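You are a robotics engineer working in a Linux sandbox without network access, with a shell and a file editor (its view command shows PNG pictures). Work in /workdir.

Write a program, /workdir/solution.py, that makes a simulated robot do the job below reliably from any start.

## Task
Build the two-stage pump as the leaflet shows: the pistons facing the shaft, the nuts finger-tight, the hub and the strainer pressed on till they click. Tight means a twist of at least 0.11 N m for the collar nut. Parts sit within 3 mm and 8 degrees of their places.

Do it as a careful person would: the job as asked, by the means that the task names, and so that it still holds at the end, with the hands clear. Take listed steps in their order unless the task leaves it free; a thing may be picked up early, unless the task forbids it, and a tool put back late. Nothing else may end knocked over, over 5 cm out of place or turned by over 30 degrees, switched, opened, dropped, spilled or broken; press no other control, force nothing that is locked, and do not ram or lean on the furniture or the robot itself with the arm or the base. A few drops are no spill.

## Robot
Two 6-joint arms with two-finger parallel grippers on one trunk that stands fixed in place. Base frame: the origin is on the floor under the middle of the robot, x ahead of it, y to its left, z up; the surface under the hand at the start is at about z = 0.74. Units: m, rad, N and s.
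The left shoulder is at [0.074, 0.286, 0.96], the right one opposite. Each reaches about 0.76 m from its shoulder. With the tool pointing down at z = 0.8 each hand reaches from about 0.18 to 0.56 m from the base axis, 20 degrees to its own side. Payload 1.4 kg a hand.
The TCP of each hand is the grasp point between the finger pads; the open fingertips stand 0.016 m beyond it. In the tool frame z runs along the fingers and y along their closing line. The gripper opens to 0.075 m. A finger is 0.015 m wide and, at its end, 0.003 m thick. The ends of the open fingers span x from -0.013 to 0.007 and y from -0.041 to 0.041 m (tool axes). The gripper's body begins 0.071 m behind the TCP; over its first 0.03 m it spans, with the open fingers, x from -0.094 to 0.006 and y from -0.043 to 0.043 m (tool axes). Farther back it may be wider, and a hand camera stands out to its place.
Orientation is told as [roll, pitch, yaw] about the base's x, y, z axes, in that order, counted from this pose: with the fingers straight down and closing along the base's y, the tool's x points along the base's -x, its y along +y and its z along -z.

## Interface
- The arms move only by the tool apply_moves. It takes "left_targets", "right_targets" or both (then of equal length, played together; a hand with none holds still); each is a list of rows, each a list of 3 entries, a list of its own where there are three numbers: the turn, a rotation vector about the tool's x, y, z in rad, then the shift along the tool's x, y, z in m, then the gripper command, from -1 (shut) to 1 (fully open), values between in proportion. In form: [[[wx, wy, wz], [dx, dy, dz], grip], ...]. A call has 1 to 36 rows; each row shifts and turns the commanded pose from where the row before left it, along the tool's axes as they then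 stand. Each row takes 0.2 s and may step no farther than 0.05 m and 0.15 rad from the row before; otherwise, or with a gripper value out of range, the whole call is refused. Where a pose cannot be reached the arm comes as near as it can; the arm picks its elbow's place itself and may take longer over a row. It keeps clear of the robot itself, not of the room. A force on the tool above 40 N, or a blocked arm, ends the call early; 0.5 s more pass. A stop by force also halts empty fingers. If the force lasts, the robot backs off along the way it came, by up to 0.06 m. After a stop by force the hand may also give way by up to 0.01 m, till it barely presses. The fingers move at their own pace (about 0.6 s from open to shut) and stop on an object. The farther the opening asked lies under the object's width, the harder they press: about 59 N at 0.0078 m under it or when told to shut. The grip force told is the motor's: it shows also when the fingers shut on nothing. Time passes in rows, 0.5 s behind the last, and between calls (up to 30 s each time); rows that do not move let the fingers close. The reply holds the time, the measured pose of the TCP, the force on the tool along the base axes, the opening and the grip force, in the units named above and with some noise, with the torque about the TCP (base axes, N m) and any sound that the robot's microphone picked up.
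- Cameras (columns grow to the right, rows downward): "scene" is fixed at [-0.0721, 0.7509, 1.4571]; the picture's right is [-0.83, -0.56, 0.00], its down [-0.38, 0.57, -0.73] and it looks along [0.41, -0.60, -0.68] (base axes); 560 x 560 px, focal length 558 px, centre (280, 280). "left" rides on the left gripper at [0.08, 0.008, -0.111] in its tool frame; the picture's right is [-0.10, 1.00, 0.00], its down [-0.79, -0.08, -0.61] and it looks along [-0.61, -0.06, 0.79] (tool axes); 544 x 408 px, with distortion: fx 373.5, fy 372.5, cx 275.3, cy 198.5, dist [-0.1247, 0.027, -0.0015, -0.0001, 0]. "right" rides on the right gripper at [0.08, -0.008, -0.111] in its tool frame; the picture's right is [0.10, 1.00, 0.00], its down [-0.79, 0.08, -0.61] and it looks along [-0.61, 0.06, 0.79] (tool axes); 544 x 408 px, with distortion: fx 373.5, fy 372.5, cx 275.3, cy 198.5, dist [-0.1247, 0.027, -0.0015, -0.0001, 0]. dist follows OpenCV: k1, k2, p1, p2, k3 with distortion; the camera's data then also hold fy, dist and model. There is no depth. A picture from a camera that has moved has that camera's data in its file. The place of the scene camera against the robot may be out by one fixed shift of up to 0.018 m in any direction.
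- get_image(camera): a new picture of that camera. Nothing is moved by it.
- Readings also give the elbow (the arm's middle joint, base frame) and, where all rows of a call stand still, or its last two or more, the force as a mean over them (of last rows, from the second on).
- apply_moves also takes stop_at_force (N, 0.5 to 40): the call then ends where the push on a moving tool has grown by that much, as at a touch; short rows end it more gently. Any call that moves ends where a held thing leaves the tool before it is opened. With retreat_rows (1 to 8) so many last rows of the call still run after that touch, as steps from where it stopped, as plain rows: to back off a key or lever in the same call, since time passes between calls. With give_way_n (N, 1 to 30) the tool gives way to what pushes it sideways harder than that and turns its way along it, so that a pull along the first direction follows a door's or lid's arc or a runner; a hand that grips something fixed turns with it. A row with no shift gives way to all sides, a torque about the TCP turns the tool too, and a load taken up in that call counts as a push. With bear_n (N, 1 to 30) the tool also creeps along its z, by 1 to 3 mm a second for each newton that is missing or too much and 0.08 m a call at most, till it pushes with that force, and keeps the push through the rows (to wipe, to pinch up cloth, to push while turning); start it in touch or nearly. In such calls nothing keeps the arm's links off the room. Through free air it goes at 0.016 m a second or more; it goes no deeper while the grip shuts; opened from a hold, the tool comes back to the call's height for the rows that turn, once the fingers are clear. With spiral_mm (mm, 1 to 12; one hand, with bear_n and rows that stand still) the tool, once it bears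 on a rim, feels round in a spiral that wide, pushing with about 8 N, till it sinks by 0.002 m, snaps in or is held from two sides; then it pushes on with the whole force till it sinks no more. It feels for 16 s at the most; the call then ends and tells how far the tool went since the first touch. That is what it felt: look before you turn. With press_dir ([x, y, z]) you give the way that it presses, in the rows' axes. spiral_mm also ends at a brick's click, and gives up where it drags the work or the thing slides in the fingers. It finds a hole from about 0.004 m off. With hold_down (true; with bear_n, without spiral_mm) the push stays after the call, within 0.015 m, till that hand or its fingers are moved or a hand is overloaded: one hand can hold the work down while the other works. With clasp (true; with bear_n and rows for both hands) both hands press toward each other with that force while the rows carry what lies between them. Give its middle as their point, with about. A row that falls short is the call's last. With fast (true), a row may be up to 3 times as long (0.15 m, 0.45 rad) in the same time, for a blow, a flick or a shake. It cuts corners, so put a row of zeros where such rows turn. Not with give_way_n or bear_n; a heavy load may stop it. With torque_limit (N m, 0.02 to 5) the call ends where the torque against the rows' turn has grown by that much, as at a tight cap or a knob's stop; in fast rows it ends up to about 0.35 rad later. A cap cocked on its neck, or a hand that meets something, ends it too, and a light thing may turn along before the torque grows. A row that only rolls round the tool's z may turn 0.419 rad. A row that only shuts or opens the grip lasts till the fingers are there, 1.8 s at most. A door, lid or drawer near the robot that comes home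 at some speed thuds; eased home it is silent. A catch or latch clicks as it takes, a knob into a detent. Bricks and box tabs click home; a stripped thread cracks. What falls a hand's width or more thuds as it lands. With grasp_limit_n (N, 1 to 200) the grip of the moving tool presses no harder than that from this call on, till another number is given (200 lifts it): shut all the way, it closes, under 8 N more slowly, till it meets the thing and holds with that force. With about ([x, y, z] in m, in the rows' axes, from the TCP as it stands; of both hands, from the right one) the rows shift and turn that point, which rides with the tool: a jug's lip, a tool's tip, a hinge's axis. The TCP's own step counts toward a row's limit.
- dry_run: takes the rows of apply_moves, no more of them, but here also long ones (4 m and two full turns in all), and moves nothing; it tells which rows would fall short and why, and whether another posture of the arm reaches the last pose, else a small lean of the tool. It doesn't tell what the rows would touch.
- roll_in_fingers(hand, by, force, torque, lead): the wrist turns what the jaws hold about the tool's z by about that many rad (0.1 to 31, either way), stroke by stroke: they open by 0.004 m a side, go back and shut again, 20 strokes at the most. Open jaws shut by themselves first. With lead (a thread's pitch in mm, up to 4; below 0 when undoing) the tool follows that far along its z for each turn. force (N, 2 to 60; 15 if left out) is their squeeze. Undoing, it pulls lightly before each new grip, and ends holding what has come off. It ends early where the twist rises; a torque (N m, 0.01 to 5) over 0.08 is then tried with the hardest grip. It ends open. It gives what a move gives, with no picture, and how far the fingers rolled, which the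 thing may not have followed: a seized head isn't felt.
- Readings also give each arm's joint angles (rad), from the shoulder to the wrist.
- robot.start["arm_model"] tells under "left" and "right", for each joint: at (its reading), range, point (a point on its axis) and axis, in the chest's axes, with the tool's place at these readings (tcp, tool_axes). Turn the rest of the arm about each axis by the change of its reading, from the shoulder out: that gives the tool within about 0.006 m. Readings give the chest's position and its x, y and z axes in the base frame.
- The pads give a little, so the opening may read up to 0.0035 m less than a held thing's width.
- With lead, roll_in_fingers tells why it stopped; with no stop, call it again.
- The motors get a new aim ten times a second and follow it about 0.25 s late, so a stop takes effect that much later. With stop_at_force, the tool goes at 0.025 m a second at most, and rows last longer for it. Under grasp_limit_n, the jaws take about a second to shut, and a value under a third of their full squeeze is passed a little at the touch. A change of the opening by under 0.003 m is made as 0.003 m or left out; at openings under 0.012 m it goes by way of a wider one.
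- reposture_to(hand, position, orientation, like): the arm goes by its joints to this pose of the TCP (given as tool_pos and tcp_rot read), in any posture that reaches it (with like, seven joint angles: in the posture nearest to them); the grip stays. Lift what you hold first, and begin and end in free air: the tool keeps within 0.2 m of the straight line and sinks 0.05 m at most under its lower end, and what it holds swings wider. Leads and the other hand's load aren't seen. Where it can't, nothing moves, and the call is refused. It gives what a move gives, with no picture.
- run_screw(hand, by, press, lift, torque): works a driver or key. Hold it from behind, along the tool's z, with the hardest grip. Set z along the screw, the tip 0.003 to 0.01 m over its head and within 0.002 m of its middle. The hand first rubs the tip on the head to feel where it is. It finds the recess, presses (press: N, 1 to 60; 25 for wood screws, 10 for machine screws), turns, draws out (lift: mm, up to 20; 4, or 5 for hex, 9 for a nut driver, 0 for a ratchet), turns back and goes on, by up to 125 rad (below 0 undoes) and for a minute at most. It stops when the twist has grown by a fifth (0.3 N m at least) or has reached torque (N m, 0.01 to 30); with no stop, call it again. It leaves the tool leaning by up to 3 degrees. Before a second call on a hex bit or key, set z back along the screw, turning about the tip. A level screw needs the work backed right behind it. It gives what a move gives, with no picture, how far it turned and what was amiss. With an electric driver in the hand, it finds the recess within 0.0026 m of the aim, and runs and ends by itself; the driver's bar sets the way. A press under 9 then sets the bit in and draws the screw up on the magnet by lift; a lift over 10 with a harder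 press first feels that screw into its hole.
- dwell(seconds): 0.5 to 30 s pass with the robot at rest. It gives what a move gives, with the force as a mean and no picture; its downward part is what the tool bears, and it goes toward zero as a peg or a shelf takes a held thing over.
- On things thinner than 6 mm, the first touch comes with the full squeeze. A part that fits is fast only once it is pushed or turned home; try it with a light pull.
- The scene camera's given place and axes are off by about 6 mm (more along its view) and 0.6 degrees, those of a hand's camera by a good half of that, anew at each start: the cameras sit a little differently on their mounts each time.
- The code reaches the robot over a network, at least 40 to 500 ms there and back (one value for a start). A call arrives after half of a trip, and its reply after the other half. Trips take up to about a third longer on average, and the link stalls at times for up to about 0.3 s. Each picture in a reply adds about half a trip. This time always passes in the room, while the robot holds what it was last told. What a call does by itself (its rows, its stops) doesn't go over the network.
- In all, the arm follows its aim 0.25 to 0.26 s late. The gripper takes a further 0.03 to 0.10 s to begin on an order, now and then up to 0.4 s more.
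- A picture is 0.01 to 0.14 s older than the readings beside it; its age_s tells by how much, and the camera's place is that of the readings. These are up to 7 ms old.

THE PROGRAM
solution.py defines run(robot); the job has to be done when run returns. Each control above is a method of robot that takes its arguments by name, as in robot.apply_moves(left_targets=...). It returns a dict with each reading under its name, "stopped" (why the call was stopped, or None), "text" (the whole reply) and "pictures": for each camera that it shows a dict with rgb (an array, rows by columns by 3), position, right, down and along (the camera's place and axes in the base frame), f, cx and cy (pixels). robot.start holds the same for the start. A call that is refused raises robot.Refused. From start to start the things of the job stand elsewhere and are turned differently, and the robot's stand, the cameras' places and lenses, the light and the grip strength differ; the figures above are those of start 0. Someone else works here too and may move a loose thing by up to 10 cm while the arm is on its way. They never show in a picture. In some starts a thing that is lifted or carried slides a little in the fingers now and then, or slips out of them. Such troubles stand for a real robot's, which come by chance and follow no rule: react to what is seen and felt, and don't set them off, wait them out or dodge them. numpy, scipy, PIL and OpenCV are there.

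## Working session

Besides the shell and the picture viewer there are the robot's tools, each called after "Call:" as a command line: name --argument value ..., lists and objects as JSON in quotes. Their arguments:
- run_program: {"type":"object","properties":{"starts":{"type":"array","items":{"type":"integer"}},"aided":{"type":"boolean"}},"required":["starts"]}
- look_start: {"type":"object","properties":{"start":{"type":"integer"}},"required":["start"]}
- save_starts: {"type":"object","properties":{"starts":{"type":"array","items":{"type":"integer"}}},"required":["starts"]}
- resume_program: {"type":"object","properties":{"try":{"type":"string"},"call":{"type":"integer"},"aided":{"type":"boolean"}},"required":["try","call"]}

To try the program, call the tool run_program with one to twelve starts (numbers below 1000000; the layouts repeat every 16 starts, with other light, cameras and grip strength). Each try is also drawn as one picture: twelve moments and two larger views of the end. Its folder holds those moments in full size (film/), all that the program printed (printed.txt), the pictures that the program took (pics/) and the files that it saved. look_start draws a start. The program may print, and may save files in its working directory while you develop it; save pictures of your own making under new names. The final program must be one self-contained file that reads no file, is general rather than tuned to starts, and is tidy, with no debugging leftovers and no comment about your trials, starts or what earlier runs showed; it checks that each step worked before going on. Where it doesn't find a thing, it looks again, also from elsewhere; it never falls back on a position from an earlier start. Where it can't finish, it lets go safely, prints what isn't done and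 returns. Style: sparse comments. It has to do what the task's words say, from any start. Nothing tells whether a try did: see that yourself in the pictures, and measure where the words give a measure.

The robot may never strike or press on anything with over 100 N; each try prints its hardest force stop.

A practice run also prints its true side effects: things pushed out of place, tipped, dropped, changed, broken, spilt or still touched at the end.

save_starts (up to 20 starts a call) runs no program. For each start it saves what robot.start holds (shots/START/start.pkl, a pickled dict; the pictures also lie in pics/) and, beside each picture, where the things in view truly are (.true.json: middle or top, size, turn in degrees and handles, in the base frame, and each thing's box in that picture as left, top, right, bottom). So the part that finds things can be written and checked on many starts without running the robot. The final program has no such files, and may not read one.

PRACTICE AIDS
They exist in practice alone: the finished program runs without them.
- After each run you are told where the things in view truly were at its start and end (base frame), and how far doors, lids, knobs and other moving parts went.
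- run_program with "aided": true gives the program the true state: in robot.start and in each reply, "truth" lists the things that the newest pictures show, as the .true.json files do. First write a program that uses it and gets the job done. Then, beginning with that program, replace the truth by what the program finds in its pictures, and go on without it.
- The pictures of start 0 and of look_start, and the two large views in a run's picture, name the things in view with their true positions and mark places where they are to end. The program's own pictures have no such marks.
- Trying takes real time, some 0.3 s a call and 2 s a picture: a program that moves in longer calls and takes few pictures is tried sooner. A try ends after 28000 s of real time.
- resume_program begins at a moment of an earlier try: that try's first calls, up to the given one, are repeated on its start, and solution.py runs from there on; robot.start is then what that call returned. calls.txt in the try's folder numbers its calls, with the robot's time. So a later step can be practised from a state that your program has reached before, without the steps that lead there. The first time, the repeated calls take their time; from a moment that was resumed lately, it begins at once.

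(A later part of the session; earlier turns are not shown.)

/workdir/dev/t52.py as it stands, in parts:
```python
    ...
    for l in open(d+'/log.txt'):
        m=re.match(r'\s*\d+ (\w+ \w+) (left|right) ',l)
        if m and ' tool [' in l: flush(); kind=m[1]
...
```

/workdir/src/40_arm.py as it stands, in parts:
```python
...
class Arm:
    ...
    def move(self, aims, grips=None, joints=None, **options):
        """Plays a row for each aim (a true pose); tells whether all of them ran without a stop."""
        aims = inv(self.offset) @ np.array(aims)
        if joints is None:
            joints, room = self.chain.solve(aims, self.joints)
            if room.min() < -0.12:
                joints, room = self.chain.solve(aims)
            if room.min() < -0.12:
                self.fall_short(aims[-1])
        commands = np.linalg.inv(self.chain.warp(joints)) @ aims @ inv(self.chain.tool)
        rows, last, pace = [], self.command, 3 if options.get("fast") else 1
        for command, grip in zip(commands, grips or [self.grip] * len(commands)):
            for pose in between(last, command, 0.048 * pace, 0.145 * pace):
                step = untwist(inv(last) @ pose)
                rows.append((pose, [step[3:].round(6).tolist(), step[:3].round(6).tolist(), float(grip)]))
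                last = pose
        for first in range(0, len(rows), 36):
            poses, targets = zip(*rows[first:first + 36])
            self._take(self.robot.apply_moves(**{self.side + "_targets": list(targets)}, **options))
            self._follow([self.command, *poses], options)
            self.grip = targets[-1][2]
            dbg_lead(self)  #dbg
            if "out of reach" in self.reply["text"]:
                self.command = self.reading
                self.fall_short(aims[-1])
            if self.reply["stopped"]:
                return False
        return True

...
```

```bash
cd /workdir && sed -n 1130,1290p runs/043_start67/mycalls.txt | grep -v get_image | paste - - 2>/dev/null | sed -E 's/apply_moves //; s/cpu [0-9.]+ wall [0-9.]+ //' | cut -c1-290 | head -90
```

```text
639 left rows 1 {} sim 2.3 | [0.632, 0.2025, 0.8122] [3.9, -0.5, -0.6] [-0.02, 0.04, 0.03] op 0.0437 |  	      lead [0.6 -1.6 4.4 -2.2 -6.1 -8.8]
640 left rows 1 {} sim 1.3 | [0.6335, 0.2023, 0.8138] [-1.6, -0.3, -1.1] [-0.01, -0.02, 0.03] op 0.0437 |  	      lead [-0.7 -1.8 4.5 0.4 -4.5 -7.7]
641 left rows 1 {} sim 1.4 | [0.6333, 0.2025, 0.8153] [4.7, -1.4, -0.7] [0.02, 0.03, 0.06] op 0.0437 |  	      lead [-1.1 -2.2 3.2 2.3 -2.6 -7.1]
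642 left rows 4 {'stop_at_force': 7} sim 2.3 | [0.6313, 0.2024, 0.7899] [0.3, -0.7, 0.4] [0.01, 0.04, -0.02] op 0.0437 |  	      lead [-0.0 -2.7 -0.1 4.1 2.3 -7.1]
643 left rows 1 {'stop_at_force': 7} sim 1.3 | [0.633, 0.2009, 0.7863] [-3.5, 0.6, 0.9] [-0.01, 0.01, -0.01] op 0.0437 |  	      lead [-0.6 -1.9 0.4 2.0 1.0 -7.3]
644 left rows 1 {'stop_at_force': 7} sim 1.3 | [0.633, 0.2022, 0.7855] [2.5, 0.2, 0.9] [-0.01, 0.03, 0.03] op 0.0437 |  	      lead [-1.0 -2.6 1.4 2.3 -0.4 -7.4]
645 left rows 1 {} sim 1.5 | [0.633, 0.2024, 0.7855] [2.9, -0.3, 1.3] [0.03, 0.03, 0.03] op 0.0348 |  	      lead [-0.9 -2.8 1.5 2.2 -0.5 -7.4]
646 left rows 1 {} sim 1.2 | [0.6313, 0.202, 0.7932] [-0.1, 0.6, -1.3] [-0.02, -0.03, 0.03] op 0.0348 |  	      lead [0.8 -2.3 5.8 0.8 -5.3 -8.4]
648 left rows 22 {} sim 6.6 | [0.3142, 0.0033, 0.8378] [-0.7, 0.1, 0.9] [-0.01, 0.05, -0.04] op 0.0348 |  	      lead [-0.7 -1.3 1.4 -3.9 -1.7 0.4]
650 left rows 1 {'stop_at_force': 7} sim 3.5 | [0.3141, 0.0023, 0.8351] [-0.1, 0.7, 0.6] [0.05, 0.05, -0.02] op 0.0348 |  	      lead [-0.7 -0.8 1.1 -4.5 -6.8 -0.6]
652 left rows 1 {} sim 2.9 | [0.314, 0.0017, 0.8348] [0.9, 0.7, 0.0] [0.01, 0.03, -0.01] op 0.0348 |  	      lead [-0.9 -1.1 1.3 -3.4 -9.2 -0.0]
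653 left rows 1 {} sim 1.3 | [0.3129, 0.0018, 0.8338] [1.2, -0.2, 0.5] [0.04, -0.01, -0.05] op 0.0348 |  	      lead [-0.1 -1.6 2.5 -3.5 -10.4 0.4]
654 left rows 1 {} sim 1.3 | [0.3132, 0.0019, 0.834] [0.7, 0.2, -1.4] [-0.01, 0.03, -0.04] op 0.0348 |  	      lead [0.1 -2.0 3.1 -3.9 -10.7 -0.7]
655 left rows 1 {} sim 1.3 | [0.3139, 0.0012, 0.8345] [-1.1, 0.3, -1.3] [0.01, 0.01, -0.02] op 0.0348 |  	      lead [-0.2 -1.6 3.2 -0.9 -8.9 -3.2]
657 left rows 9 {'bear_n': 6, 'press_dir': [0.50066, -0.00823, 0.8656]} sim 4.2 | [0.3143, 0.0008, 0.8309] [-3.2, 3.3, 13.3] [0.14, 0.04, -0.02] op 0.0348 |  	      lead [-0.5 -0.9 -5.7 -0.9 -7.0 -4.0]
658 left rows 8 {'bear_n': 6, 'press_dir': [0.50048, -0.00835, 0.86571]} sim 2.7 | [0.3145, 0.0007, 0.8314] [-1.0, 1.4, 6.3] [0.05, 0.04, -0.01] op 0.0348 |  	      lead [-0.7 -1.1 -2.2 0.6 -6.0 -3.9]
659 left rows 4 {'bear_n': 8, 'press_dir': [0.50064, -0.00847, 0.86562], 'spiral_mm': 2} sim 17.3 | [0.3154, 0.0023, 0.8299] [-1.6, 1.6, 9.5] [-0.02, -0.04, 0.01] op 0.0348 |  ['the left tool went since the first touch: [0.0002, 0.0003, -0.0004]']	      lead [0.0 0.1 -3.7 53.3 36.8 8.8]
660 left rows 8 {'bear_n': 6, 'press_dir': [0.4999, -0.00644, 0.86606]} sim 2.7 | [0.3146, 0.0016, 0.8303] [0.8, -0.2, 6.0] [-0.05, -0.05, 0.0] op 0.0348 |  	      lead [0.6 0.8 -2.0 50.7 41.6 4.7]
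661 left rows 1 {} sim 1.3 | [0.3119, 0.0052, 0.83] [0.9, -1.9, 2.4] [-0.04, -0.04, -0.01] op 0.0348 |  	      lead [2.7 -3.6 0.9 32.7 26.5 -1.2]
662 left rows 1 {} sim 1.3 | [0.3084, 0.0081, 0.8306] [1.1, -1.7, -1.6] [-0.09, -0.04, 0.02] op 0.0348 |  	      lead [6.2 -6.1 4.5 20.7 15.0 -0.3]
664 left rows 2 {} sim 3.1 | [0.3078, 0.0097, 0.8324] [-1.0, 2.0, -0.2] [-0.03, -0.02, -0.01] op 0.0348 |  	      lead [10.2 -12.1 6.3 1.6 -1.4 2.4]
665 left rows 1 {} sim 1.3 | [0.3121, 0.0053, 0.8345] [-1.9, 2.2, 0.3] [-0.06, -0.03, 0.03] op 0.0348 |  	      lead [10.1 -13.4 6.4 -2.1 -2.2 2.5]
666 left rows 1 {} sim 1.4 | [0.313, 0.0037, 0.8349] [-0.4, 0.5, -0.7] [-0.04, 0.0, -0.05] op 0.0348 |  	      lead [9.5 -12.7 6.3 -2.6 -1.8 2.9]
667 left rows 1 {} sim 1.3 | [0.3124, 0.0047, 0.8335] [1.6, -1.2, -0.7] [0.02, -0.04, -0.03] op 0.0348 |  	      lead [10.0 -13.7 7.7 -3.6 -6.2 0.3]
669 left rows 1 {} sim 2.7 | [0.3133, 0.0014, 0.8358] [-1.4, 0.9, -0.6] [0.04, 0.0, -0.01] op 0.0348 |  	      lead [10.3 -12.9 6.7 0.7 -1.4 -3.7]
670 left rows 1 {} sim 1.3 | [0.3134, 0.001, 0.836] [-0.9, 1.5, 0.8] [0.0, 0.02, -0.03] op 0.0348 |  	      lead [10.5 -12.0 5.8 5.9 2.3 -5.7]
671 left rows 1 {} sim 1.3 | [0.3139, 0.0014, 0.835] [-1.2, 1.2, -0.4] [-0.03, 0.01, 0.01] op 0.0348 |  	      lead [10.3 -11.7 6.2 1.7 1.4 -9.4]
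672 left rows 1 {} sim 1.4 | [0.3149, 0.0024, 0.8352] [0.4, 0.0, 0.3] [0.0, 0.01, 0.03] op 0.0348 |  	      lead [9.3 -12.2 6.1 1.3 2.3 -7.1]
674 left rows 1 {} sim 3.3 | [0.314, 0.0027, 0.8345] [-0.1, -0.6, 0.1] [0.0, 0.0, 0.01] op 0.0348 |  	      lead [9.6 -12.2 6.1 -1.5 1.4 -6.3]
675 left rows 1 {} sim 1.3 | [0.3139, 0.0031, 0.8343] [0.3, -0.4, -0.2] [-0.01, -0.03, 0.01] op 0.0348 |  	      lead [10.0 -12.6 6.2 -4.0 0.4 -5.3]
676 left rows 1 {} sim 1.4 | [0.3135, 0.0045, 0.8333] [1.2, -2.1, -1.5] [0.01, 0.02, -0.01] op 0.0348 |  	      lead [10.8 -14.0 7.3 -7.3 -4.9 -6.1]
677 left rows 1 {} sim 1.3 | [0.3144, 0.0037, 0.8337] [-1.6, 1.8, -0.5] [-0.02, -0.02, -0.01] op 0.0348 |  	      lead [10.6 -14.0 7.7 -7.3 -5.4 -7.6]
678 left rows 8 {'bear_n': 6, 'press_dir': [0.50185, -0.00067, 0.86496]} sim 2.7 | [0.3155, 0.0043, 0.8317] [-1.4, 0.9, 6.3] [0.11, 0.03, 0.07] op 0.0348 |  	      lead [10.1 -13.7 -2.3 -4.2 -6.9 -8.8]
679 left rows 4 {'bear_n': 11, 'press_dir': [0.50217, -0.00097, 0.86477], 'spiral_mm': 3} sim 17.4 | [0.3162, 0.0049, 0.83] [-2.4, 2.7, 9.2] [-0.01, -0.03, -0.01] op 0.0348 |  ['the left tool went since the first touch: [0.0006, 0.0001, -0.0003]']	      lead [0.0 0.1 -3.6 44.8 25.0 -5.9]
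680 left rows 8 {'bear_n': 6, 'press_dir': [0.50197, 0.0006, 0.86488]} sim 2.8 | [0.3161, 0.0046, 0.8303] [-2.8, 1.3, 8.6] [0.0, -0.02, -0.01] op 0.0348 |  	      lead [-0.0 0.3 -3.3 42.7 25.3 -5.4]
681 left rows 1 {} sim 1.5 | [0.3141, 0.0096, 0.831] [0.0, -2.3, 4.4] [0.04, 0.05, 0.01] op 0.0348 |  	      lead [2.0 -5.0 0.2 20.2 11.5 -5.8]
682 left rows 1 {} sim 1.3 | [0.3103, 0.0133, 0.832] [-0.5, 0.0, -1.8] [-0.04, -0.01, -0.02] op 0.0348 |  	      lead [5.9 -8.5 3.4 6.0 -0.8 -2.5]
684 left rows 2 {} sim 3.1 | [0.3135, 0.0023, 0.8363] [0.6, 0.1, -0.3] [-0.02, 0.0, -0.01] op 0.0348 |  	      lead [5.9 -9.8 1.8 1.4 1.7 -0.8]
685 left rows 1 {} sim 1.4 | [0.3133, 0.0007, 0.8343] [-1.5, 1.6, 0.5] [0.0, -0.01, -0.04] op 0.0348 |  	      lead [6.4 -10.6 2.8 0.9 2.6 0.8]
686 left rows 1 {} sim 1.3 | [0.3146, -0.0015, 0.8357] [-1.1, 0.8, -0.7] [-0.01, -0.01, -0.04] op 0.0348 |  	      lead [5.6 -9.0 2.0 3.7 5.8 3.9]
687 left rows 1 {} sim 1.4 | [0.3143, -0.0001, 0.8356] [0.2, -0.1, 0.1] [-0.01, 0.01, 0.0] op 0.0348 |  	      lead [5.5 -9.6 1.8 -2.5 0.2 1.1]
689 left rows 1 {} sim 2.6 | [0.3124, 0.0013, 0.8329] [0.4, -1.0, -0.9] [0.01, 0.01, -0.05] op 0.0348 |  	      lead [6.3 -11.9 4.0 -6.9 -6.4 -1.0]
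690 left rows 1 {} sim 1.4 | [0.3125, -0.0011, 0.8346] [1.7, -1.3, -1.0] [0.04, 0.0, 0.0] op 0.0348 |  	      lead [6.9 -11.5 4.2 -3.6 -4.9 -0.9]
692 left rows 8 {'bear_n': 6, 'press_dir': [0.50362, -0.00058, 0.86393]} sim 5.3 | [0.313, -0.0017, 0.8313] [-2.0, 2.4, 10.4] [0.08, 0.12, -0.03] op 0.0348 |  	      lead [6.9 -10.3 -4.3 0.3 -2.2 -1.7]
693 left rows 8 {'bear_n': 6, 'press_dir': [0.50369, -0.00061, 0.86388]} sim 2.7 | [0.3134, -0.0018, 0.8314] [-2.2, 3.9, 7.6] [0.02, 0.03, -0.03] op 0.0348 |  	      lead [6.8 -10.1 -2.9 -0.0 -2.5 -1.7]
694 left rows 4 {'bear_n': 14, 'press_dir': [0.5041, -0.00065, 0.86364], 'spiral_mm': 4} sim 17.5 | [0.3147, -0.0001, 0.8303] [-2.5, 1.5, 7.9] [-0.01, 0.08, 0.01] op 0.0348 |  ['the left tool went since the first touch: [0.0002, 0.0, -0.0003]']	      lead [0.0 0.0 -2.9 45.7 22.6 4.0]
695 left rows 7 {'bear_n': 6, 'press_dir': [0.50363, 0.00092, 0.86392]} sim 2.4 | [0.3142, -0.001, 0.8304] [-1.6, 1.0, 4.6] [-0.04, -0.03, 0.01] op 0.0348 |  	      lead [0.4 0.9 -1.3 41.4 21.4 2.4]
696 left rows 1 {} sim 1.4 | [0.3141, 0.0007, 0.8307] [0.4, -0.9, 3.9] [-0.08, -0.02, 0.03] op 0.0348 |  	      lead [0.1 -1.7 0.2 31.9 19.3 -2.3]
697 left rows 1 {} sim 1.3 | [0.3098, 0.0052, 0.8304] [0.5, 0.1, -0.8] [-0.1, -0.08, 0.0] op 0.0348 |  	      lead [4.4 -6.0 4.6 13.1 5.2 -3.0]
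699 left rows 1 {} sim 4.0 | [0.3089, 0.0076, 0.8331] [-1.6, 1.7, -0.5] [-0.01, 0.0, -0.02] op 0.0346 |  	      lead [6.1 -9.3 5.3 1.3 -0.3 -5.5]
700 left rows 1 {} sim 1.5 | [0.3107, 0.0035, 0.8346] [0.7, -0.4, -1.1] [0.04, -0.04, -0.02] op 0.0348 |  	      lead [6.0 -8.2 4.7 0.1 -1.9 -2.4]
701 left rows 1 {} sim 1.4 | [0.3113, 0.0043, 0.8346] [0.2, -0.8, -1.2] [0.02, 0.01, 0.02] op 0.0348 |  	      lead [5.6 -8.5 4.5 -3.1 -3.7 -3.0]
702 left rows 1 {} sim 1.3 | [0.3096, 0.0054, 0.8322] [0.9, -2.1, 0.3] [-0.01, 0.0, -0.06] op 0.0348 |  	      lead [7.1 -9.5 6.7 -1.2 -1.0 -1.1]
704 left rows 1 {} sim 2.6 | [0.313, 0.0015, 0.8351] [-1.3, 2.2, -0.1] [-0.02, -0.03, 0.03] op 0.0346 |  	      lead [5.5 -8.7 5.5 2.0 1.9 -2.5]
705 left rows 1 {} sim 1.3 | [0.3112, 0.0022, 0.8344] [1.4, -0.8, -0.4] [0.0, -0.02, -0.02] op 0.0346 |  	      lead [6.1 -9.0 5.3 4.1 3.7 -1.4]
706 left rows 1 {} sim 1.4 | [0.3112, 0.0024, 0.834] [-1.4, 0.8, -0.2] [0.03, -0.01, -0.02] op 0.0346 |  	      lead [6.4 -9.3 5.6 3.9 3.9 -1.0]
707 left rows 1 {} sim 1.3 | [0.3112, 0.0024, 0.834] [-0.7, 1.1, 0.2] [-0.01, 0.04, -0.04] op 0.0346 |  	      lead [6.8 -9.4 5.7 4.3 4.6 -0.5]
709 left rows 1 {} sim 2.6 | [0.3116, 0.0017, 0.8354] [0.3, -0.2, 0.8] [0.03, 0.02, 0.0] op 0.0346 |  	      lead [6.9 -9.0 4.4 -0.9 -0.9 -5.0]
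710 left rows 1 {} sim 1.4 | [0.3104, 0.0032, 0.8328] [0.8, 0.2, -0.8] [0.02, 0.03, 0.03] op 0.0346 |  	      lead [8.3 -10.3 5.8 -6.6 -4.6 -9.6]
711 left rows 1 {} sim 1.3 | [0.3118, 0.0041, 0.8328] [-0.7, 0.3, -1.0] [0.05, -0.01, 0.01] op 0.0346 |  	      lead [7.9 -11.8 6.6 -10.1 -6.2 -5.9]
712 left rows 1 {} sim 1.3 | [0.3125, 0.0018, 0.834] [1.7, -1.7, -1.3] [0.0, 0.03, -0.02] op 0.0346 |  	      lead [7.4 -10.5 6.2 -6.8 -1.0 -5.7]
713 left rows 8 {'bear_n': 6, 'press_dir': [0.50968, 0.00098, 0.86036]} sim 2.9 | [0.3123, 0.0034, 0.8195] [-4.9, 3.8, 15.9] [0.17, 0.14, 0.02] op 0.0348 |  	      lead [8.2 -11.2 -7.1 -5.4 -3.6 -7.0]
714 left rows 7 {'bear_n': 28, 'press_dir': [0.50957, 0.00074, 0.86043]} sim 2.5 | [0.3117, 0.0043, 0.8148] [-8.1, 8.0, 28.2] [0.17, 0.14, 0.03] op 0.0348 |  ['heard: snap']	      lead [9.2 -11.9 -13.2 -8.9 -8.7 -5.8]
715 left rows 1 {} sim 1.4 | [0.3122, 0.0041, 0.822] [4.0, -3.4, -3.3] [-0.09, -0.13, 0.02] op 0.0348 |  ['heard: pop']	      lead [-0.5 0.3 -4.4 30.3 26.5 -0.5]
716 left rows 1 {} sim 1.9 | [0.3061, 0.0125, 0.8229] [0.4, 0.1, 0.1] [-0.06, -0.06, 0.01] op 0.0427 |  	      lead [5.5 -8.2 -5.2 4.5 2.9 -4.2]
717 left rows 2 {} sim 1.6 | [0.3052, 0.0142, 0.8523] [-0.1, -0.3, -1.7] [-0.01, -0.03, -0.01] op 0.0427 |  	      lead [6.7 -9.3 -4.9 2.5 1.6 -4.4]
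718 left rows 6 {} sim 2.6 | [0.3047, 0.0153, 0.8557] [-0.6, 0.1, 1.9] [0.06, 0.01, -0.01] op 0.0746 |  	      lead [7.6 -9.6 -8.1 1.3 0.1 -4.8]
719 left rows 3 {} sim 1.8 | [0.3051, 0.0164, 0.8553] [0.1, -0.2, 0.7] [0.03, -0.02, 0.02] op 0.0746 |  	      lead [7.4 -10.8 -7.4 0.6 -0.4 -6.8]
721 left rows 25 {} sim 7.6 | [0.2091, 0.524, 0.9623] [1.2, 1.5, 0.6] [0.0, 0.03, 0.02] op 0.0746 |  	      lead [5.8 -5.9 -3.1 4.5 1.8 -5.1]
722 right rows 14 {} sim 4.0 | [0.4653, -0.362, 0.7995] [-0.8, 0.2, 0.1] [0.02, 0.02, 0.01] op 0.0749 |  	      lead [-0.5 1.1 0.0 -5.1 -1.8 -6.5]
724 right rows 5 {} sim 3.2 | [0.4631, -0.3607, 0.7675] [0.6, -0.4, 0.5] [-0.01, 0.02, 0.03] op 0.049 |  	      lead [0.2 -0.3 -0.3 -6.2 -1.3 -6.7]
726 right rows 1 {} sim 2.3 | [0.4641, -0.36, 0.7674] [-2.3, -0.1, 0.9] [0.02, 0.02, 0.02] op 0.049 |  	      lead [-0.1 -0.3 0.9 -8.8 -0.1 -5.1]
727 right rows 2 {'stop_at_force': 7} sim 1.5 | [0.4643, -0.3604, 0.7571] [-0.3, 0.6, 0.5] [0.05, 0.03, 0.03] op 0.049 |  	
```

```bash
cd /workdir && cat runs/04[23]_*/mycalls.txt | grep "stopped in" | awk -F'|' '{print $3}' | sed -E 's/\[.*//; s/[0-9]+(\.[0-9]+)?/N/g; s/left|right/S/g' | cut -c1-230 | sort | uniq -c | sort -rn | head -20; echo; grep -h -A1 "stopped in" runs/043_start6[346]/mycalls.txt | grep -v "^--" | paste - - | grep -v torque_limit | sed -E 's/apply_moves //; s/cpu [0-9.]+ wall [0-9.]+ //; s/\[.the.*\]\t//; s/\[.stopped.*\]\t//' | cut -c1-330 | head -12
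```

```text
    138  stopped in row N (S hand): the torque grew by the amount asked; the commanded pose is now the measured one 
     15  stopped in row N (S hand): it sank and bears again, or is held from two sides; the commanded pose is now the measured one 
     14  stopped in row N (S hand): the force on the tool changed by as much as was asked; the commanded pose now lies on the row's line, as far along as the tool got 
     13  stopped in row N (S hand): the held thing S the tool; the commanded pose is now the measured one 

749 right rows 4 {'bear_n': 8, 'press_dir': [0.41098, 0.00474, 0.91163], 'spiral_mm': 2} sim 11.7 | [0.4532, 0.0365, 0.8638] [-0.8, -0.4, 2.4] [-0.02, 0.03, 0.03] op 0.039 | stopped in row 4 (right hand): it sank and bears again, or is held from two sides; the commanded pose is now the measured one       lead [-0.0 -0.0 -0.2 -24
807 right rows 4 {'bear_n': 8, 'press_dir': [0.44551, -0.00193, 0.89527], 'spiral_mm': 2} sim 2.9 | [0.4549, 0.0364, 0.8792] [0.0, -1.5, 4.4] [0.07, -0.03, 0.01] op 0.0355 | stopped in row 4 (right hand): it sank and bears again, or is held from two sides; the commanded pose is now the measured one       lead [-0.1 -0.1 -1.2 -36
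```

```bash
cd /workdir && for f in runs/043_start6[3468]/mycalls.txt runs/043_start7[0-4]/mycalls.txt runs/035_start42/mycalls.txt; do grep -A5 "heard: snap\|heard: click" $f | grep -v "^--" | paste - - | sed -E 's/apply_moves //; s/cpu [0-9.]+ wall [0-9.]+ //; s/.press_dir.: \[[^]]*\]//; s/\] \[[^]]*\] op/] op/' | cut -c1-200; done | head -64
```

```text
699 right rows 7 {'bear_n': 28, } sim 2.4 | [0.4456, -0.0519, 0.8623] [-2.5, -1.5, 26.1] op 0.0383 |  ['heard: snap']	      lead [0.9 1.2 -12.1 -1.5 7.6 -5.2]
700 right rows 1 {} sim 1.2 | [0.4469, -0.0513, 0.8662] [2.2, 1.6, 10.0] op 0.0383 |  	      lead [-1.3 -0.6 -1.3 -3.7 9.5 -0.5]
701 right rows 1 {} sim 1.5 | [0.4465, -0.0513, 0.862] [-1.7, -2.4, -0.9] op 0.0464 |  	      lead [-0.9 -0.6 2.9 0.9 0.7 -1.1]
730 right rows 7 {'bear_n': 28, } sim 2.4 | [0.3585, -0.0496, 0.8142] [-1.7, -0.5, 26.1] op 0.0344 |  ['heard: snap']	      lead [1.6 1.2 -12.1 9.2 -3.6 -5.8]
731 right rows 1 {} sim 1.3 | [0.3594, -0.0483, 0.8172] [-1.3, -1.9, 1.9] op 0.0344 |  	      lead [-0.9 -1.3 -0.4 -3.5 5.7 -1.3]
732 right rows 1 {} sim 1.5 | [0.3594, -0.0483, 0.8161] [-0.9, -0.8, 0.5] op 0.0423 |  	      lead [-0.9 -1.3 0.7 -1.2 2.0 -0.1]
645 left rows 7 {'bear_n': 28, } sim 2.5 | [0.4481, 0.1011, 0.8655] [-1.9, 0.2, 25.8] op 0.039 |  ['heard: snap']	      lead [0.0 0.9 -11.9 9.4 10.2 -1.2]
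646 left rows 1 {} sim 1.3 | [0.4488, 0.0995, 0.8687] [-2.9, 1.3, 5.6] op 0.039 |  	      lead [-0.7 1.6 -0.6 3.4 5.0 1.0]
647 left rows 1 {} sim 2.3 | [0.4486, 0.0992, 0.8698] [-0.9, 0.2, 0.0] op 0.047 |  	      lead [-0.5 1.9 -1.7 4.6 6.6 3.0]
668 left rows 7 {'bear_n': 28, } sim 2.6 | [0.36, 0.099, 0.8156] [-0.8, 1.2, 27.4] op 0.0345 |  ['heard: snap']	      lead [0.7 0.6 -12.7 3.0 -0.2 1.3]
669 left rows 1 {} sim 1.3 | [0.3611, 0.0976, 0.8192] [-0.3, 0.2, -1.5] op 0.0345 |  	      lead [-1.1 1.4 -0.9 3.8 4.7 1.1]
670 left rows 1 {} sim 1.5 | [0.3603, 0.0984, 0.819] [1.1, -1.8, -0.7] op 0.0425 |  	      lead [-0.3 0.6 -0.7 3.9 4.8 1.1]
750 right rows 7 {'bear_n': 28, } sim 2.3 | [0.4531, 0.0365, 0.8574] [-6.3, -4.4, 26.9] op 0.039 |  ['heard: snap']	      lead [-1.1 -1.1 -12.4 -36.2 35.1 -10.4]
751 right rows 1 {} sim 0.9 | [0.453, 0.0364, 0.8597] [1.7, 0.2, 10.1] op 0.039 |  	      lead [0.1 0.1 0.3 -23.8 21.7 -1.6]
752 right rows 1 {} sim 1.5 | [0.452, 0.036, 0.8564] [-1.5, -0.5, 0.7] op 0.0469 |  	      lead [1.1 0.4 4.3 -20.2 16.6 -7.4]
780 left rows 7 {'bear_n': 28, } sim 2.2 | [0.3583, 0.0499, 0.8157] [1.2, 5.5, 26.8] op 0.0346 |  ['heard: snap']	      lead [-1.0 -1.2 -12.3 2.4 2.0 -4.6]
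781 left rows 1 {} sim 0.9 | [0.3599, 0.0497, 0.8188] [-0.8, 0.7, -0.8] op 0.0346 |  	      lead [-1.6 0.2 -0.4 4.5 5.3 -0.5]
782 left rows 1 {} sim 1.2 | [0.3588, 0.0505, 0.817] [-0.5, -0.3, -0.1] op 0.0426 |  	      lead [-0.5 -0.6 1.4 -1.3 -1.4 -1.7]
610 right rows 7 {'bear_n': 28, } sim 2.2 | [0.4491, 0.0466, 0.8625] [-3.9, -3.1, 26.6] op 0.0385 |  ['heard: snap']	      lead [1.1 -0.9 -12.3 -16.7 9.5 -2.5]
611 right rows 1 {} sim 1.0 | [0.4493, 0.047, 0.8658] [0.5, 0.3, 12.0] op 0.0385 |  	      lead [-0.2 -0.4 -0.6 -8.3 5.9 0.4]
612 right rows 1 {} sim 2.1 | [0.4487, 0.0467, 0.8612] [0.2, -0.4, 1.2] op 0.0466 |  	      lead [0.4 -0.1 4.0 -6.9 1.8 -0.2]
661 left rows 7 {'bear_n': 28, } sim 2.2 | [0.3573, 0.0462, 0.817] [-0.9, 2.3, 27.9] op 0.0346 |  ['heard: snap']	      lead [1.0 -1.4 -12.9 -3.3 -5.7 -5.5]
662 left rows 1 {} sim 1.1 | [0.3586, 0.0456, 0.8206] [-0.8, 0.9, 1.4] op 0.0346 |  	      lead [-1.3 0.6 -0.8 2.9 5.3 0.0]
663 left rows 1 {} sim 1.2 | [0.3589, 0.0453, 0.8198] [-1.8, 1.1, -0.2] op 0.0427 |  	      lead [-1.6 1.0 -0.0 2.9 0.9 -3.6]
714 left rows 7 {'bear_n': 28, } sim 2.2 | [0.4977, 0.056, 0.8607] [-4.7, 2.6, 25.5] op 0.0384 |  ['heard: snap']	      lead [-1.7 0.1 -11.7 4.3 17.4 0.3]
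715 left rows 1 {} sim 1.1 | [0.4985, 0.0559, 0.8639] [-2.9, 1.8, 10.6] op 0.0384 |  	      lead [-0.8 0.1 -0.7 3.2 8.6 -2.6]
716 left rows 1 {} sim 1.2 | [0.4977, 0.0565, 0.8578] [-0.6, -0.2, 1.1] op 0.0464 |  	      lead [0.0 -0.5 5.5 -1.3 -1.5 -1.9]
855 left rows 7 {'bear_n': 28, } sim 2.3 | [0.4105, 0.0575, 0.8131] [-4.5, 2.1, 26.3] op 0.0346 |  ['heard: snap']	      lead [-0.8 -1.0 -12.1 3.2 13.5 -0.7]
856 left rows 1 {} sim 1.1 | [0.4117, 0.0568, 0.816] [-1.3, 1.3, 6.7] op 0.0346 |  	      lead [-1.2 0.7 -0.3 4.8 10.1 -0.2]
857 left rows 1 {} sim 1.3 | [0.4118, 0.0552, 0.8158] [-3.6, 1.9, 5.2] op 0.0426 |  	      lead [-1.3 2.3 -0.1 12.7 9.4 3.5]
717 right rows 7 {'bear_n': 28, } sim 2.3 | [0.5001, -0.0506, 0.8636] [-5.6, -1.9, 26.1] op 0.0384 |  ['heard: snap']	      lead [0.4 -0.4 -12.0 -9.0 10.2 4.4]
718 right rows 1 {} sim 1.1 | [0.5008, -0.0508, 0.8665] [-3.9, -2.2, 9.3] op 0.0384 |  	      lead [-0.7 0.2 -0.3 -4.0 5.8 2.1]
719 right rows 1 {} sim 1.3 | [0.5, -0.0504, 0.8622] [-2.0, -1.0, 0.1] op 0.0464 |  	      lead [0.1 -0.1 4.1 0.6 -2.0 0.2]
749 right rows 7 {'bear_n': 28, } sim 2.3 | [0.4136, -0.0477, 0.8156] [-0.8, 3.3, 25.1] op 0.0342 |  ['heard: snap']	      lead [3.4 1.0 -11.5 3.4 -1.9 -1.1]
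750 right rows 1 {} sim 1.0 | [0.4149, -0.0461, 0.8192] [6.1, 6.4, 11.7] op 0.0342 |  	      lead [-1.3 -1.6 -1.1 -10.0 12.6 -0.4]
751 right rows 1 {} sim 1.6 | [0.4132, -0.0479, 0.815] [-1.9, -1.3, 0.1] op 0.0422 |  	      lead [0.3 0.3 3.1 -2.1 5.3 -1.4]
754 left rows 7 {'bear_n': 28, } sim 2.2 | [0.4968, 0.1508, 0.8557] [-10.6, 3.4, 26.5] op 0.0389 |  ['heard: snap']	      lead [-1.4 1.0 -12.2 -3.7 8.8 1.2]
755 left rows 1 {} sim 1.0 | [0.4978, 0.1498, 0.8611] [-7.4, 3.3, 8.6] op 0.0389 |  	      lead [-1.0 1.0 -2.8 2.6 4.6 1.0]
756 left rows 1 {} sim 2.0 | [0.4971, 0.1504, 0.8581] [0.3, -0.2, 0.7] op 0.0469 |  	      lead [-0.217 0.419 0.239 0.003 0.061 0.115]
779 left rows 7 {'bear_n': 28, } sim 2.1 | [0.4129, 0.1517, 0.8149] [-2.7, 0.1, 24.5] op 0.0342 |  ['heard: snap']	      lead [0.9 0.6 -11.3 0.2 -0.8 -16.8]
780 left rows 1 {} sim 1.0 | [0.4137, 0.1505, 0.8176] [-3.7, 0.5, -2.9] op 0.0342 |  	      lead [-0.8 1.2 -0.3 1.0 2.9 -2.0]
781 left rows 1 {} sim 1.2 | [0.4128, 0.1505, 0.8172] [0.2, 0.1, -0.5] op 0.0422 |  	      lead [0.1 1.2 0.1 1.0 2.9 -2.0]
744 right rows 7 {'bear_n': 28, } sim 2.3 | [0.4469, 0.1137, 0.8761] [-4.4, -5.0, 25.8] op 0.0388 |  ['heard: snap']	      lead [0.7 1.5 -11.8 -8.6 7.8 0.5]
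745 right rows 1 {} sim 1.1 | [0.4458, 0.1141, 0.8789] [-2.5, -2.7, 10.9] op 0.0388 |  	      lead [1.1 -0.4 -0.2 -9.8 8.5 -3.0]
746 right rows 1 {} sim 1.3 | [0.4473, 0.1143, 0.8718] [-3.4, -3.6, 0.9] op 0.0467 |  	      lead [-0.3 -0.5 6.7 -6.5 4.7 -1.0]
773 left rows 7 {'bear_n': 28, } sim 2.3 | [0.3593, 0.0993, 0.8152] [-1.7, 1.2, 27.1] op 0.0346 |  ['heard: snap']	      lead [0.1 0.3 -12.6 -0.0 -4.9 -3.7]
774 left rows 1 {} sim 1.1 | [0.3607, 0.0995, 0.8188] [-2.6, 0.6, -3.0] op 0.0346 |  	      lead [-1.4 -0.2 -0.9 1.3 5.2 -2.2]
775 left rows 1 {} sim 1.7 | [0.3598, 0.0982, 0.8189] [-0.9, -0.9, 0.1] op 0.0426 |  	      lead [-0.5 1.1 -1.0 4.0 5.8 2.2]
718 right rows 7 {'bear_n': 28, } sim 2.3 | [0.4965, 0.0521, 0.8682] [-7.5, -6.6, 27.4] op 0.0383 |  ['heard: snap']	      lead [-0.8 0.1 -12.7 -7.0 17.2 0.8]
719 right rows 1 {} sim 0.9 | [0.4968, 0.0515, 0.8716] [-5.3, -4.5, 9.6] op 0.0383 |  	      lead [-0.3 0.6 -0.7 -6.5 8.9 -0.5]
720 right rows 1 {} sim 2.3 | [0.4964, 0.0515, 0.865] [0.3, -0.8, 0.1] op 0.0464 |  	      lead [0.2 0.6 5.9 -0.6 3.2 1.4]
748 left rows 7 {'bear_n': 28, } sim 2.2 | [0.4102, 0.0482, 0.816] [-1.7, 0.8, 26.6] op 0.0345 |  ['heard: snap']	      lead [0.0 -2.0 -12.3 -6.5 -7.2 -2.5]
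749 left rows 1 {} sim 1.0 | [0.4115, 0.0479, 0.8194] [0.1, -0.2, 4.5] op 0.0345 |  	      lead [-1.3 0.3 -0.8 3.9 6.0 -0.1]
750 left rows 1 {} sim 1.6 | [0.4103, 0.0469, 0.8195] [-3.8, -0.1, 4.4] op 0.0423 |  	      lead [-0.1 1.3 -0.8 1.5 -1.2 11.2]
894 right rows 7 {'bear_n': 28, } sim 2.0 | [0.4968, 0.0508, 0.8649] [-7.4, -6.0, 24.5] op 0.0384 |  ['heard: snap']	      lead [-0.9 1.1 -11.2 -2.4 11.2 -0.1]
895 right rows 1 {} sim 0.8 | [0.4971, 0.0508, 0.8679] [-6.7, -5.9, 11.3] op 0.0384 |  	      lead [-0.3 0.0 -0.6 -2.4 3.2 -0.0]
896 right rows 1 {} sim 1.9 | [0.4982, 0.0511, 0.8612] [-0.3, 1.2, 0.6] op 0.0465 |  	      lead [-1.4 -0.3 6.1 -4.3 4.3 -0.6]
935 left rows 7 {'bear_n': 30, } sim 2.0 | [0.4104, 0.0495, 0.8125] [-6.6, 1.8, 27.6] op 0.0344 |  ['heard: snap']	      lead [0.1 -3.7 -12.8 -14.3 7.7 -5.6]
936 left rows 1 {} sim 0.8 | [0.4121, 0.0494, 0.818] [-1.3, -1.6, 11.7] op 0.0344 |  ['heard: pop']	      lead [-1.7 0.1 -2.7 4.6 6.6 -4.0]
937 left rows 1 {} sim 2.3 | [0.4128, 0.0491, 0.8179] [-3.9, -0.5, 8.6] op 0.0422 |  	      lead [-2.5 0.4 -2.7 6.8 10.0 -4.1]
```

```bash
cd /workdir && cat src/70_survey.py | sed -n 1,251p | grep -n "strain\|crowding\|BODY_SKIN\|hand_cloud\|\.cloud()" ; grep -n "heard\|clicked" src/*.py; cat dev/ed.py; cat dev/t66.py; head -30 /tmp/real_after.txt | cut -c1-200
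```

```text
152:            for pose in poses[(self.blanket.rise(poses, hand_cloud(0), MARGIN) < -0.01) & (strain(arm, poses) < 0.9)]:
src/40_arm.py:35:        self.heard, self.failures = "", []
src/40_arm.py:46:        self.heard += str(reply.get("heard", ""))
src/40_arm.py:183:    def clicked(self):
src/40_arm.py:184:        return "snap" in self.heard or "click" in self.heard
src/80_job.py:104:        arm.heard = ""
src/80_job.py:109:            if arm.clicked:
src/80_job.py:111:        if kind in SNAPPING and not arm.clicked:
src/80_job.py:132:            if kind in PUSHES and not (kind in SNAPPING and arm.clicked):
import os
def path(f):
    f=f if f.endswith('.py') else f+'.py'
    return '/workdir/src/'+f if not f.startswith(('dev','/')) else os.path.join('/workdir',f)
def sub(f,a,b):
    f=path(f); s=open(f).read()
    if s.count(a)!=1: print('SKIPPED',f,s.count(a),a[:90]); return
    open(f,'w').write(s.replace(a,b))
def span(f,a,b,new):
    f=path(f); s=open(f).read()
    if s.count(a)!=1: print('SKIPPED',f,s.count(a),a[:90]); return
    i=s.index(a); j=s.index(b,i) if b else len(s); open(f,'w').write(s[:i]+new+s[j:])
from t63 import *
for n in map(int,sys.argv[1:]):
    j=Job(Fake(n)); a,sc=setup(n); j.arms,j.scene=a,sc; j.planner=Planner(a,sc); t=time.time(); out=[]
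    for k in KINDS:
        for _ in range(k.count-len(sc.loose(k))): sc.guesses.append(Part(k,flat(.3,-.55+.05*len(sc.guesses)%.2,TABLE))); sc.sort_out()
    play(j,out); print(n,', '.join(out),flush=True)
0 nut 5.0r40, spi 8.8l38w6>1.5l14
1 
2 
3 EARLY piston element 6.7r-26/-7w39>
4 str 4.8r0/20>0.1l7
5 ele 2.4r0>0.2r0, ele 3.5r-12>0.5r14
6 ele 3.8r0>1.6l25, ele 3.1r0>0.7l14, str 9.1l40>0.1l7
7 EARLY collar nut 9.2r24/-20w14>, spi 9.3l38w6>2.1r20
8 EARLY eccentric bearing 7.1l-12/-33D[-37. 139.]w0>, EARLY eccentric bearing 3.9l25>, EARLY collar nut 9.8l26w14>, car 6.2l0/-33D[-125.  -72.]w0>0.4l14, nut 2.6r0>0.5l7, bea 3.4r20>0.4l14, spa 3.1r0>
9 ele 2.4r0>0.1l0, nut 6.1r26w14>0.4l7, str 9.4r39/10>0.1l7
10 ele 3.0r0>0.8l14, nut 8.3r0/27w14>0.7l14
11 sha 9.6r34>0.1l7
12 gea 7.7r-12/-27>0.4r14, sha 18.4l4~90>8.9r34>0.9r20, bea 4.6r14w13>0.9r20
13 spa 4.3r33
14 
15 gea 4.7l40, sha 18.9r4~98>9.3l34>0.4r14, ele 3.1r0>0.9r14, nut 6.3r-14w14>0.8r14
```

```bash
cd /workdir && cat src/70_survey.py
```

```text
# ---------------------------------------------------------------- looking around

def heading_of(arm, point):
    away = np.asarray(point)[:2] - arm.chain.shoulder[:2]
    return math.atan2(away[1], away[0])


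def gaze(arm, point, height, rotation):
    """The tool pose at that height from which the camera sees the point beside the fingertips."""
    ray, eye = rotation @ [-0.42, 0, 0.91], rotation @ arm.mount[:3, 3]
    return frame(point - ray * (point[2] - height - eye[2]) / ray[2] - eye, rotation)


def leaning(heading, yaw, outward, sideways=0.0):
    return rot(Z * heading) @ rot([sideways, -outward, 0]) @ rot(Z * yaw) @ DOWN


def scan_for_pump(view):
    """Likely poses of the pump housing, the best first."""
    offsets = np.mgrid[-0.16:0.16:0.004, -0.2:0.2:0.004].reshape(2, -1).T
    found, layers = [], view.layers()
    for yaw in np.arange(-20, 21, 5) * DEG:
        pose = flat(0.45, 0.04, TABLE, yaw)
        _, points, _, normals, _ = (column[::4] for column in view.edges(HOUSING, pose))
        score = np.zeros(len(offsets))
        for some in batches(len(offsets)):
            pixels = view.pixels(points + np.pad(offsets[some], ((0, 0), (0, 1)))[:, None])
            cell = np.clip(np.round(pixels), 0, np.array(view.rgb.shape[1::-1]) - 1).astype(int)
            score[some] = (layers[layer_of(normals), cell[..., 1], cell[..., 0]] * view.shows(pixels)).mean(1)
        for _ in range(3):
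            k = score.argmax()
            found.append((score[k], shifted(pose, np.r_[offsets[k], 0])))
            score[norm(offsets - offsets[k]) < 0.015] = -1
    return [pose for _, pose in sorted(found, key=lambda pair: -pair[0])[:10]]


class Survey:
    """Finds the pump, measures both arms against it, and finds the parts."""

    def __init__(self, arms, scene):
        self.arms, self.scene, self.views, self.round = arms, scene, [], 0
        self.blanket = Relief([slab(0.1, 0.7, -0.7, 0.7, 0.86), slab(0.66, 0.9, -0.7, 0.7, 0.95),
                               slab(0.71, 0.9, -0.7, 0.7, 1.05)], scene.ground)

    def cover(self):
        """Heights that also clear the parts whose places aren't known."""
        return self.blanket if self.scene.pump is None else Relief(self.scene.skins(()), self.blanket)

    def park(self, arm, relief):
        heading = math.copysign(55 * DEG, arm.chain.shoulder[1])
        pose = frame(np.r_[arm.chain.shoulder[:2] + polar(0.27, heading), 0.96], leaning(heading, 0, 0.1))
        if norm(arm.pose[:3, 3] - pose[:3, 3]) > 0.03:
            arm.travel(pose, relief)

    def make_way(self, arm, relief):
        for other in self.arms:
            if other is not arm:
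                self.park(other, relief)

    def visit(self, arm, pose):
        """The view from a tool pose, or None if the arm can't get there."""
        for known in (False, True)[:1 + bool(self.scene.parts)]:
            with contextlib.suppress(Trouble):
                relief = self.scene.relief() if known else self.cover()
                self.make_way(arm, relief)
                arm.travel(pose, relief)
                return arm.look()
        return None

    def peek(self, arm, point, yaw, height, outward=0.0, sideways=0.0):
        poses = np.array([gaze(arm, point, height, leaning(heading_of(arm, point), yaw * DEG, outward + more, sideways))
                          for more in np.arange(0, 0.5, 0.05)])
        able = np.flatnonzero(arm.chain.solve(poses)[1] > 0.05)
        return self.visit(arm, poses[able[0]]) if len(able) else None

    def measure_camera(self, arm):
        views = [arm.look()]
        for width in (0.04, 0.015):
            arm.open(width)
            views.append(arm.look())
        quality = arm.find_mount(views)
        note("mount", arm.side, quality, untwist(inv(arm.told_mount) @ arm.mount) * 1e3)  #dbg
        arm.open(0)
        arm.sight = arm.look()

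    def first_sight(self, arm, view):
        """Fits the pump while the arm's errors are still unknown."""
        fits = []
        for pose in scan_for_pump(view):
            about = pose @ frame(Z * 0.03)
            fit = best_fit([(view, HOUSING, pose, ())], about, sizes(20, 4), (12, 8, 5, 3, 2), scatter(sizes(4, 3), 4), 0.55)
            fits.append((fit.quality, fit.move @ pose))
            if fit.quality > 0.55:
                break
        quality, pose = max(fits, key=lambda pair: pair[0])
        note("first sight", arm.side, quality, untwist(pose))  #dbg
        if quality < 0.47:
            return False
        if self.scene.pump is None:
            self.scene.pump = flat(*pose[:2, 3], TABLE, yaw_of(pose))
        fit = Fit([(view, HOUSING, pose, ())], frame(view.tool[:3, 3]), sizes(10, 3), (3, 2))
        arm.chain.learn(view.joints, view.reading, self.scene.pump @ inv(fit.move @ pose) @ view.tool, fit.info)
        return True

    def measure_arm(self, arm):
        rounds = [(0, 0.96, 0.15, 0), (-45, 0.89, 0.45, 0.1), (-90, 0.95, 0.1, -0.12), (-50, 0.9, -0.1, 0.12),
                  (-5, 0.89, 0.4, -0.12), (40, 0.97, 0.35, 0.15), (90, 0.9, 0.2, -0.05), (35, 0.9, 0.0, -0.12)]
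        for stance in rounds:
            view = self.peek(arm, np.r_[(0.45, 0.04) if self.scene.pump is None else self.scene.pump[:2, 3], 0.78], *stance)
            if not view:
                continue
            self.views.append(copy.copy(view))
            if not arm.chain.sightings:
                self.first_sight(arm, view)
                continue
            fit = best_fit([(view, HOUSING, self.scene.pump, ())], frame(view.tool[:3, 3]), sizes(10, 2),
                           (12, 8, 5, 3, 2), scatter(sizes(3, 1), 8), 0.55)
            note("pump", arm.side, fit.quality, fit.state * 1e3)  #dbg
            if fit.quality > 0.45:
                arm.adjust(view, fit)
        if len(arm.chain.sightings) < 4:
            raise Failure("the pump housing can't be found")

    def centre_on_robot(self):
        """Moves the pump in the model to where it leaves the shoulders at their given places."""
        given = np.array([arm.chain.shoulder for arm in self.arms])
        found = np.array([carry(arm.chain.base, arm.chain.shoulder) for arm in self.arms])
        turn = wrap(math.atan2(*np.diff(given, axis=0)[0, 1::-1]) - math.atan2(*np.diff(found, axis=0)[0, 1::-1]))
        move = flat(*given.mean(0)[:2], 0, turn) @ flat(*-found.mean(0)[:2])
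        self.scene.pump = move @ self.scene.pump
        for arm in self.arms:
            arm.chain.rebase(move)
            arm.offset = np.eye(4)

    def worth(self, view, spots):
        """How well a view shows each of the spots."""
        rays = view.pose[:3, 3] - spots
        seen = view.shows(view.pixels(spots + 0.02 * np.array([X, Y, -X, -Y, 2 * Z])[:, None])).all(0)
        seen &= view.clear(spots, [(HOUSING, self.scene.pump)])
        return seen * np.minimum(1, (0.31 / norm(rays)) ** 2 * unit(rays)[:, 2] / 0.8) * (norm(rays) < 0.4)

    def viewpoints(self, spots, need):
        """Arms and tool poses that show each of the spots as well as it needs."""
        options, worth = [], []
        for arm in self.arms:
            poses = np.array([frame(np.r_[arm.chain.shoulder[:2] + polar(radius, heading), 0.91],
                                    leaning(heading, yaw * DEG, outward))
                              for heading in (np.arange(-90, 91, 15) + 6 * self.round % 15) * DEG
                              for radius in (0.2, 0.27, 0.34, 0.41, 0.48)
                              for yaw in np.arange(-80, 81, 40) + 17 * self.round % 40 - 17 for outward in (-0.25, 0, 0.25)])
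            view = copy.copy(arm.sight)
            for pose in poses[(self.blanket.rise(poses, hand_cloud(0), MARGIN) < -0.01) & (strain(arm, poses) < 0.9)]:
                view.pose = pose @ arm.mount
                options.append((arm, pose))
                worth.append(self.worth(view, spots))
        worth, chosen = np.array(worth), []
        while (gain := np.minimum(worth, need).sum(1)).max() > 0.012 * len(spots):
            chosen.append(options[gain.argmax()])
            need = np.maximum(need - worth[gain.argmax()], 0)
            worth[gain.argmax()] = 0
        note("views", len(chosen), need.mean(), (need > 0.3).mean())  #dbg
        return sorted(chosen, key=lambda option: -heading_of(option[0], option[1][:, 3]) * option[0].chain.shoulder[1])

    def locate(self, arm, view, shift=3, turn=1):
        """Corrects the tool's pose by the pump, if the view shows enough of it."""
        scene = self.scene
        marks = [(HOUSING, scene.pump)] + [part.solid for kind in (PLATE, CARRIER) for part in scene.fitted(kind)]
        if not view.shows(view.pixels(carry(scene.pump, HOUSING.points[::20]))).mean() > 0.15:
            return False
        others = self.nearby(arm, view)
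        sights = [(view, shape, pose, [other for other in others if other[1] is not pose]) for shape, pose in marks]
        sigma = sizes(shift, turn)
        fit = best_fit(sights, frame(view.tool[:3, 3]), sigma, (9, 4, 2), scatter(sigma * 0.6, 4), 0.5)
        note("  pump", fit.quality, fit.count, fit.state * 1e3, fit.spread * 1e3)  #dbg
        found = fit.quality > 0.42 and fit.weakest > 0.25 and fit.count > 60
        if found:
            arm.adjust(view, fit)
        show(view, "pump", sights)  #dbg
        return found

    def nearby(self, arm, view, without=()):
        """The solids that may hide something in this arm's view."""
        held = [(arm.load.kind.shape, view.tool @ arm.hold)] if arm.load and arm.load not in without else []
        return held + [solid for solid in self.scene.solids([arm.load, *without])
                       if norm(solid[1][:2, 3] - view.tool[:2, 3]) < 0.16 + solid[0].radius]

    def tour(self, spots, need, done):
        """Looks over the spots till `done()` says that it is enough."""
        chosen = self.viewpoints(spots, need)
        self.round += 1
        for arm in sorted(self.arms, key=lambda arm: -sum(owner is arm for owner, _ in chosen)):
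            for pose in (pose for owner, pose in chosen if owner is arm and not done()):
                if view := self.visit(arm, pose):
                    self.locate(arm, view)
                    take_stock(view, self.scene)
                    show(view, "stock", [(view, *part.solid, ()) for part in self.scene.loose()])  #dbg
        return done()

    def spots(self, centre=(0.44, 0.03), span=(0.24, 0.53)):
        grid = np.mgrid[-span[0]:span[0]:0.025, -span[1]:span[1]:0.025].reshape(2, -1).T + centre
        grid = grid[np.array([self.scene.in_reach(spot) for spot in grid])]
        return np.c_[grid, self.scene.floor.heights[self.scene.floor.cells(grid)] + 0.012]

    def find_parts(self):
        scene, spots = self.scene, self.spots()
        need = np.full(len(spots), 0.75)
        while self.views:
            view = self.views.pop()
            view.arm.place(view)
            if len(self.views) % 2 and self.locate(view.arm, view):
                take_stock(view, scene)
                need = np.maximum(need - self.worth(view, spots) * 0.7, 0)
        for attempt in range(3):
            scene.astray = set(scene.missing() if attempt > 1 else ())
            if self.tour(spots, need, lambda: not scene.missing()):
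                break
            note("missing", [kind.name for kind in scene.missing()])  #dbg
            need = np.full(len(spots), 0.9)
        scene.patch = ConvexHull(np.vstack([carry(pose, shape.hull)[:, :2] for shape, pose in scene.solids()])).equations

    def review(self, part):
        """Looks afresh at a part and what is around it."""
        spots = self.spots(part.middle[:2], (0.05, 0.05))
        for other in self.scene.loose():
            other.range = np.inf
        if len(spots):
            self.tour(spots, np.full(len(spots), 1.0), lambda: False)

    def search(self, kind, place):
        """Looks for a part that has gone: first around its last place, then everywhere."""
        def done():
            return kind not in self.scene.missing()

        self.scene.astray.add(kind)
        note("SEARCH", kind.name, place)  #dbg
        for spots in (self.spots(place[:2], (0.08, 0.08)), self.spots(place[:2], (0.15, 0.15)), self.spots(), self.spots()):
            if done() or len(spots) and self.tour(spots, np.full(len(spots), 1.3), done):
                return
        if not self.scene.loose(kind):
            raise Failure(f"no {kind.name} can be found")

    def calibrate(self):
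        for arm in self.arms:
            self.park(arm, self.blanket)
            self.measure_camera(arm)
        for arm in self.arms:
            self.measure_arm(arm)
        for _ in range(3):
            self.centre_on_robot()
        self.scene.sort_out()
        note("pump at", untwist(self.scene.pump), [arm.chain.errors * 1e3 for arm in self.arms])  #dbg
```

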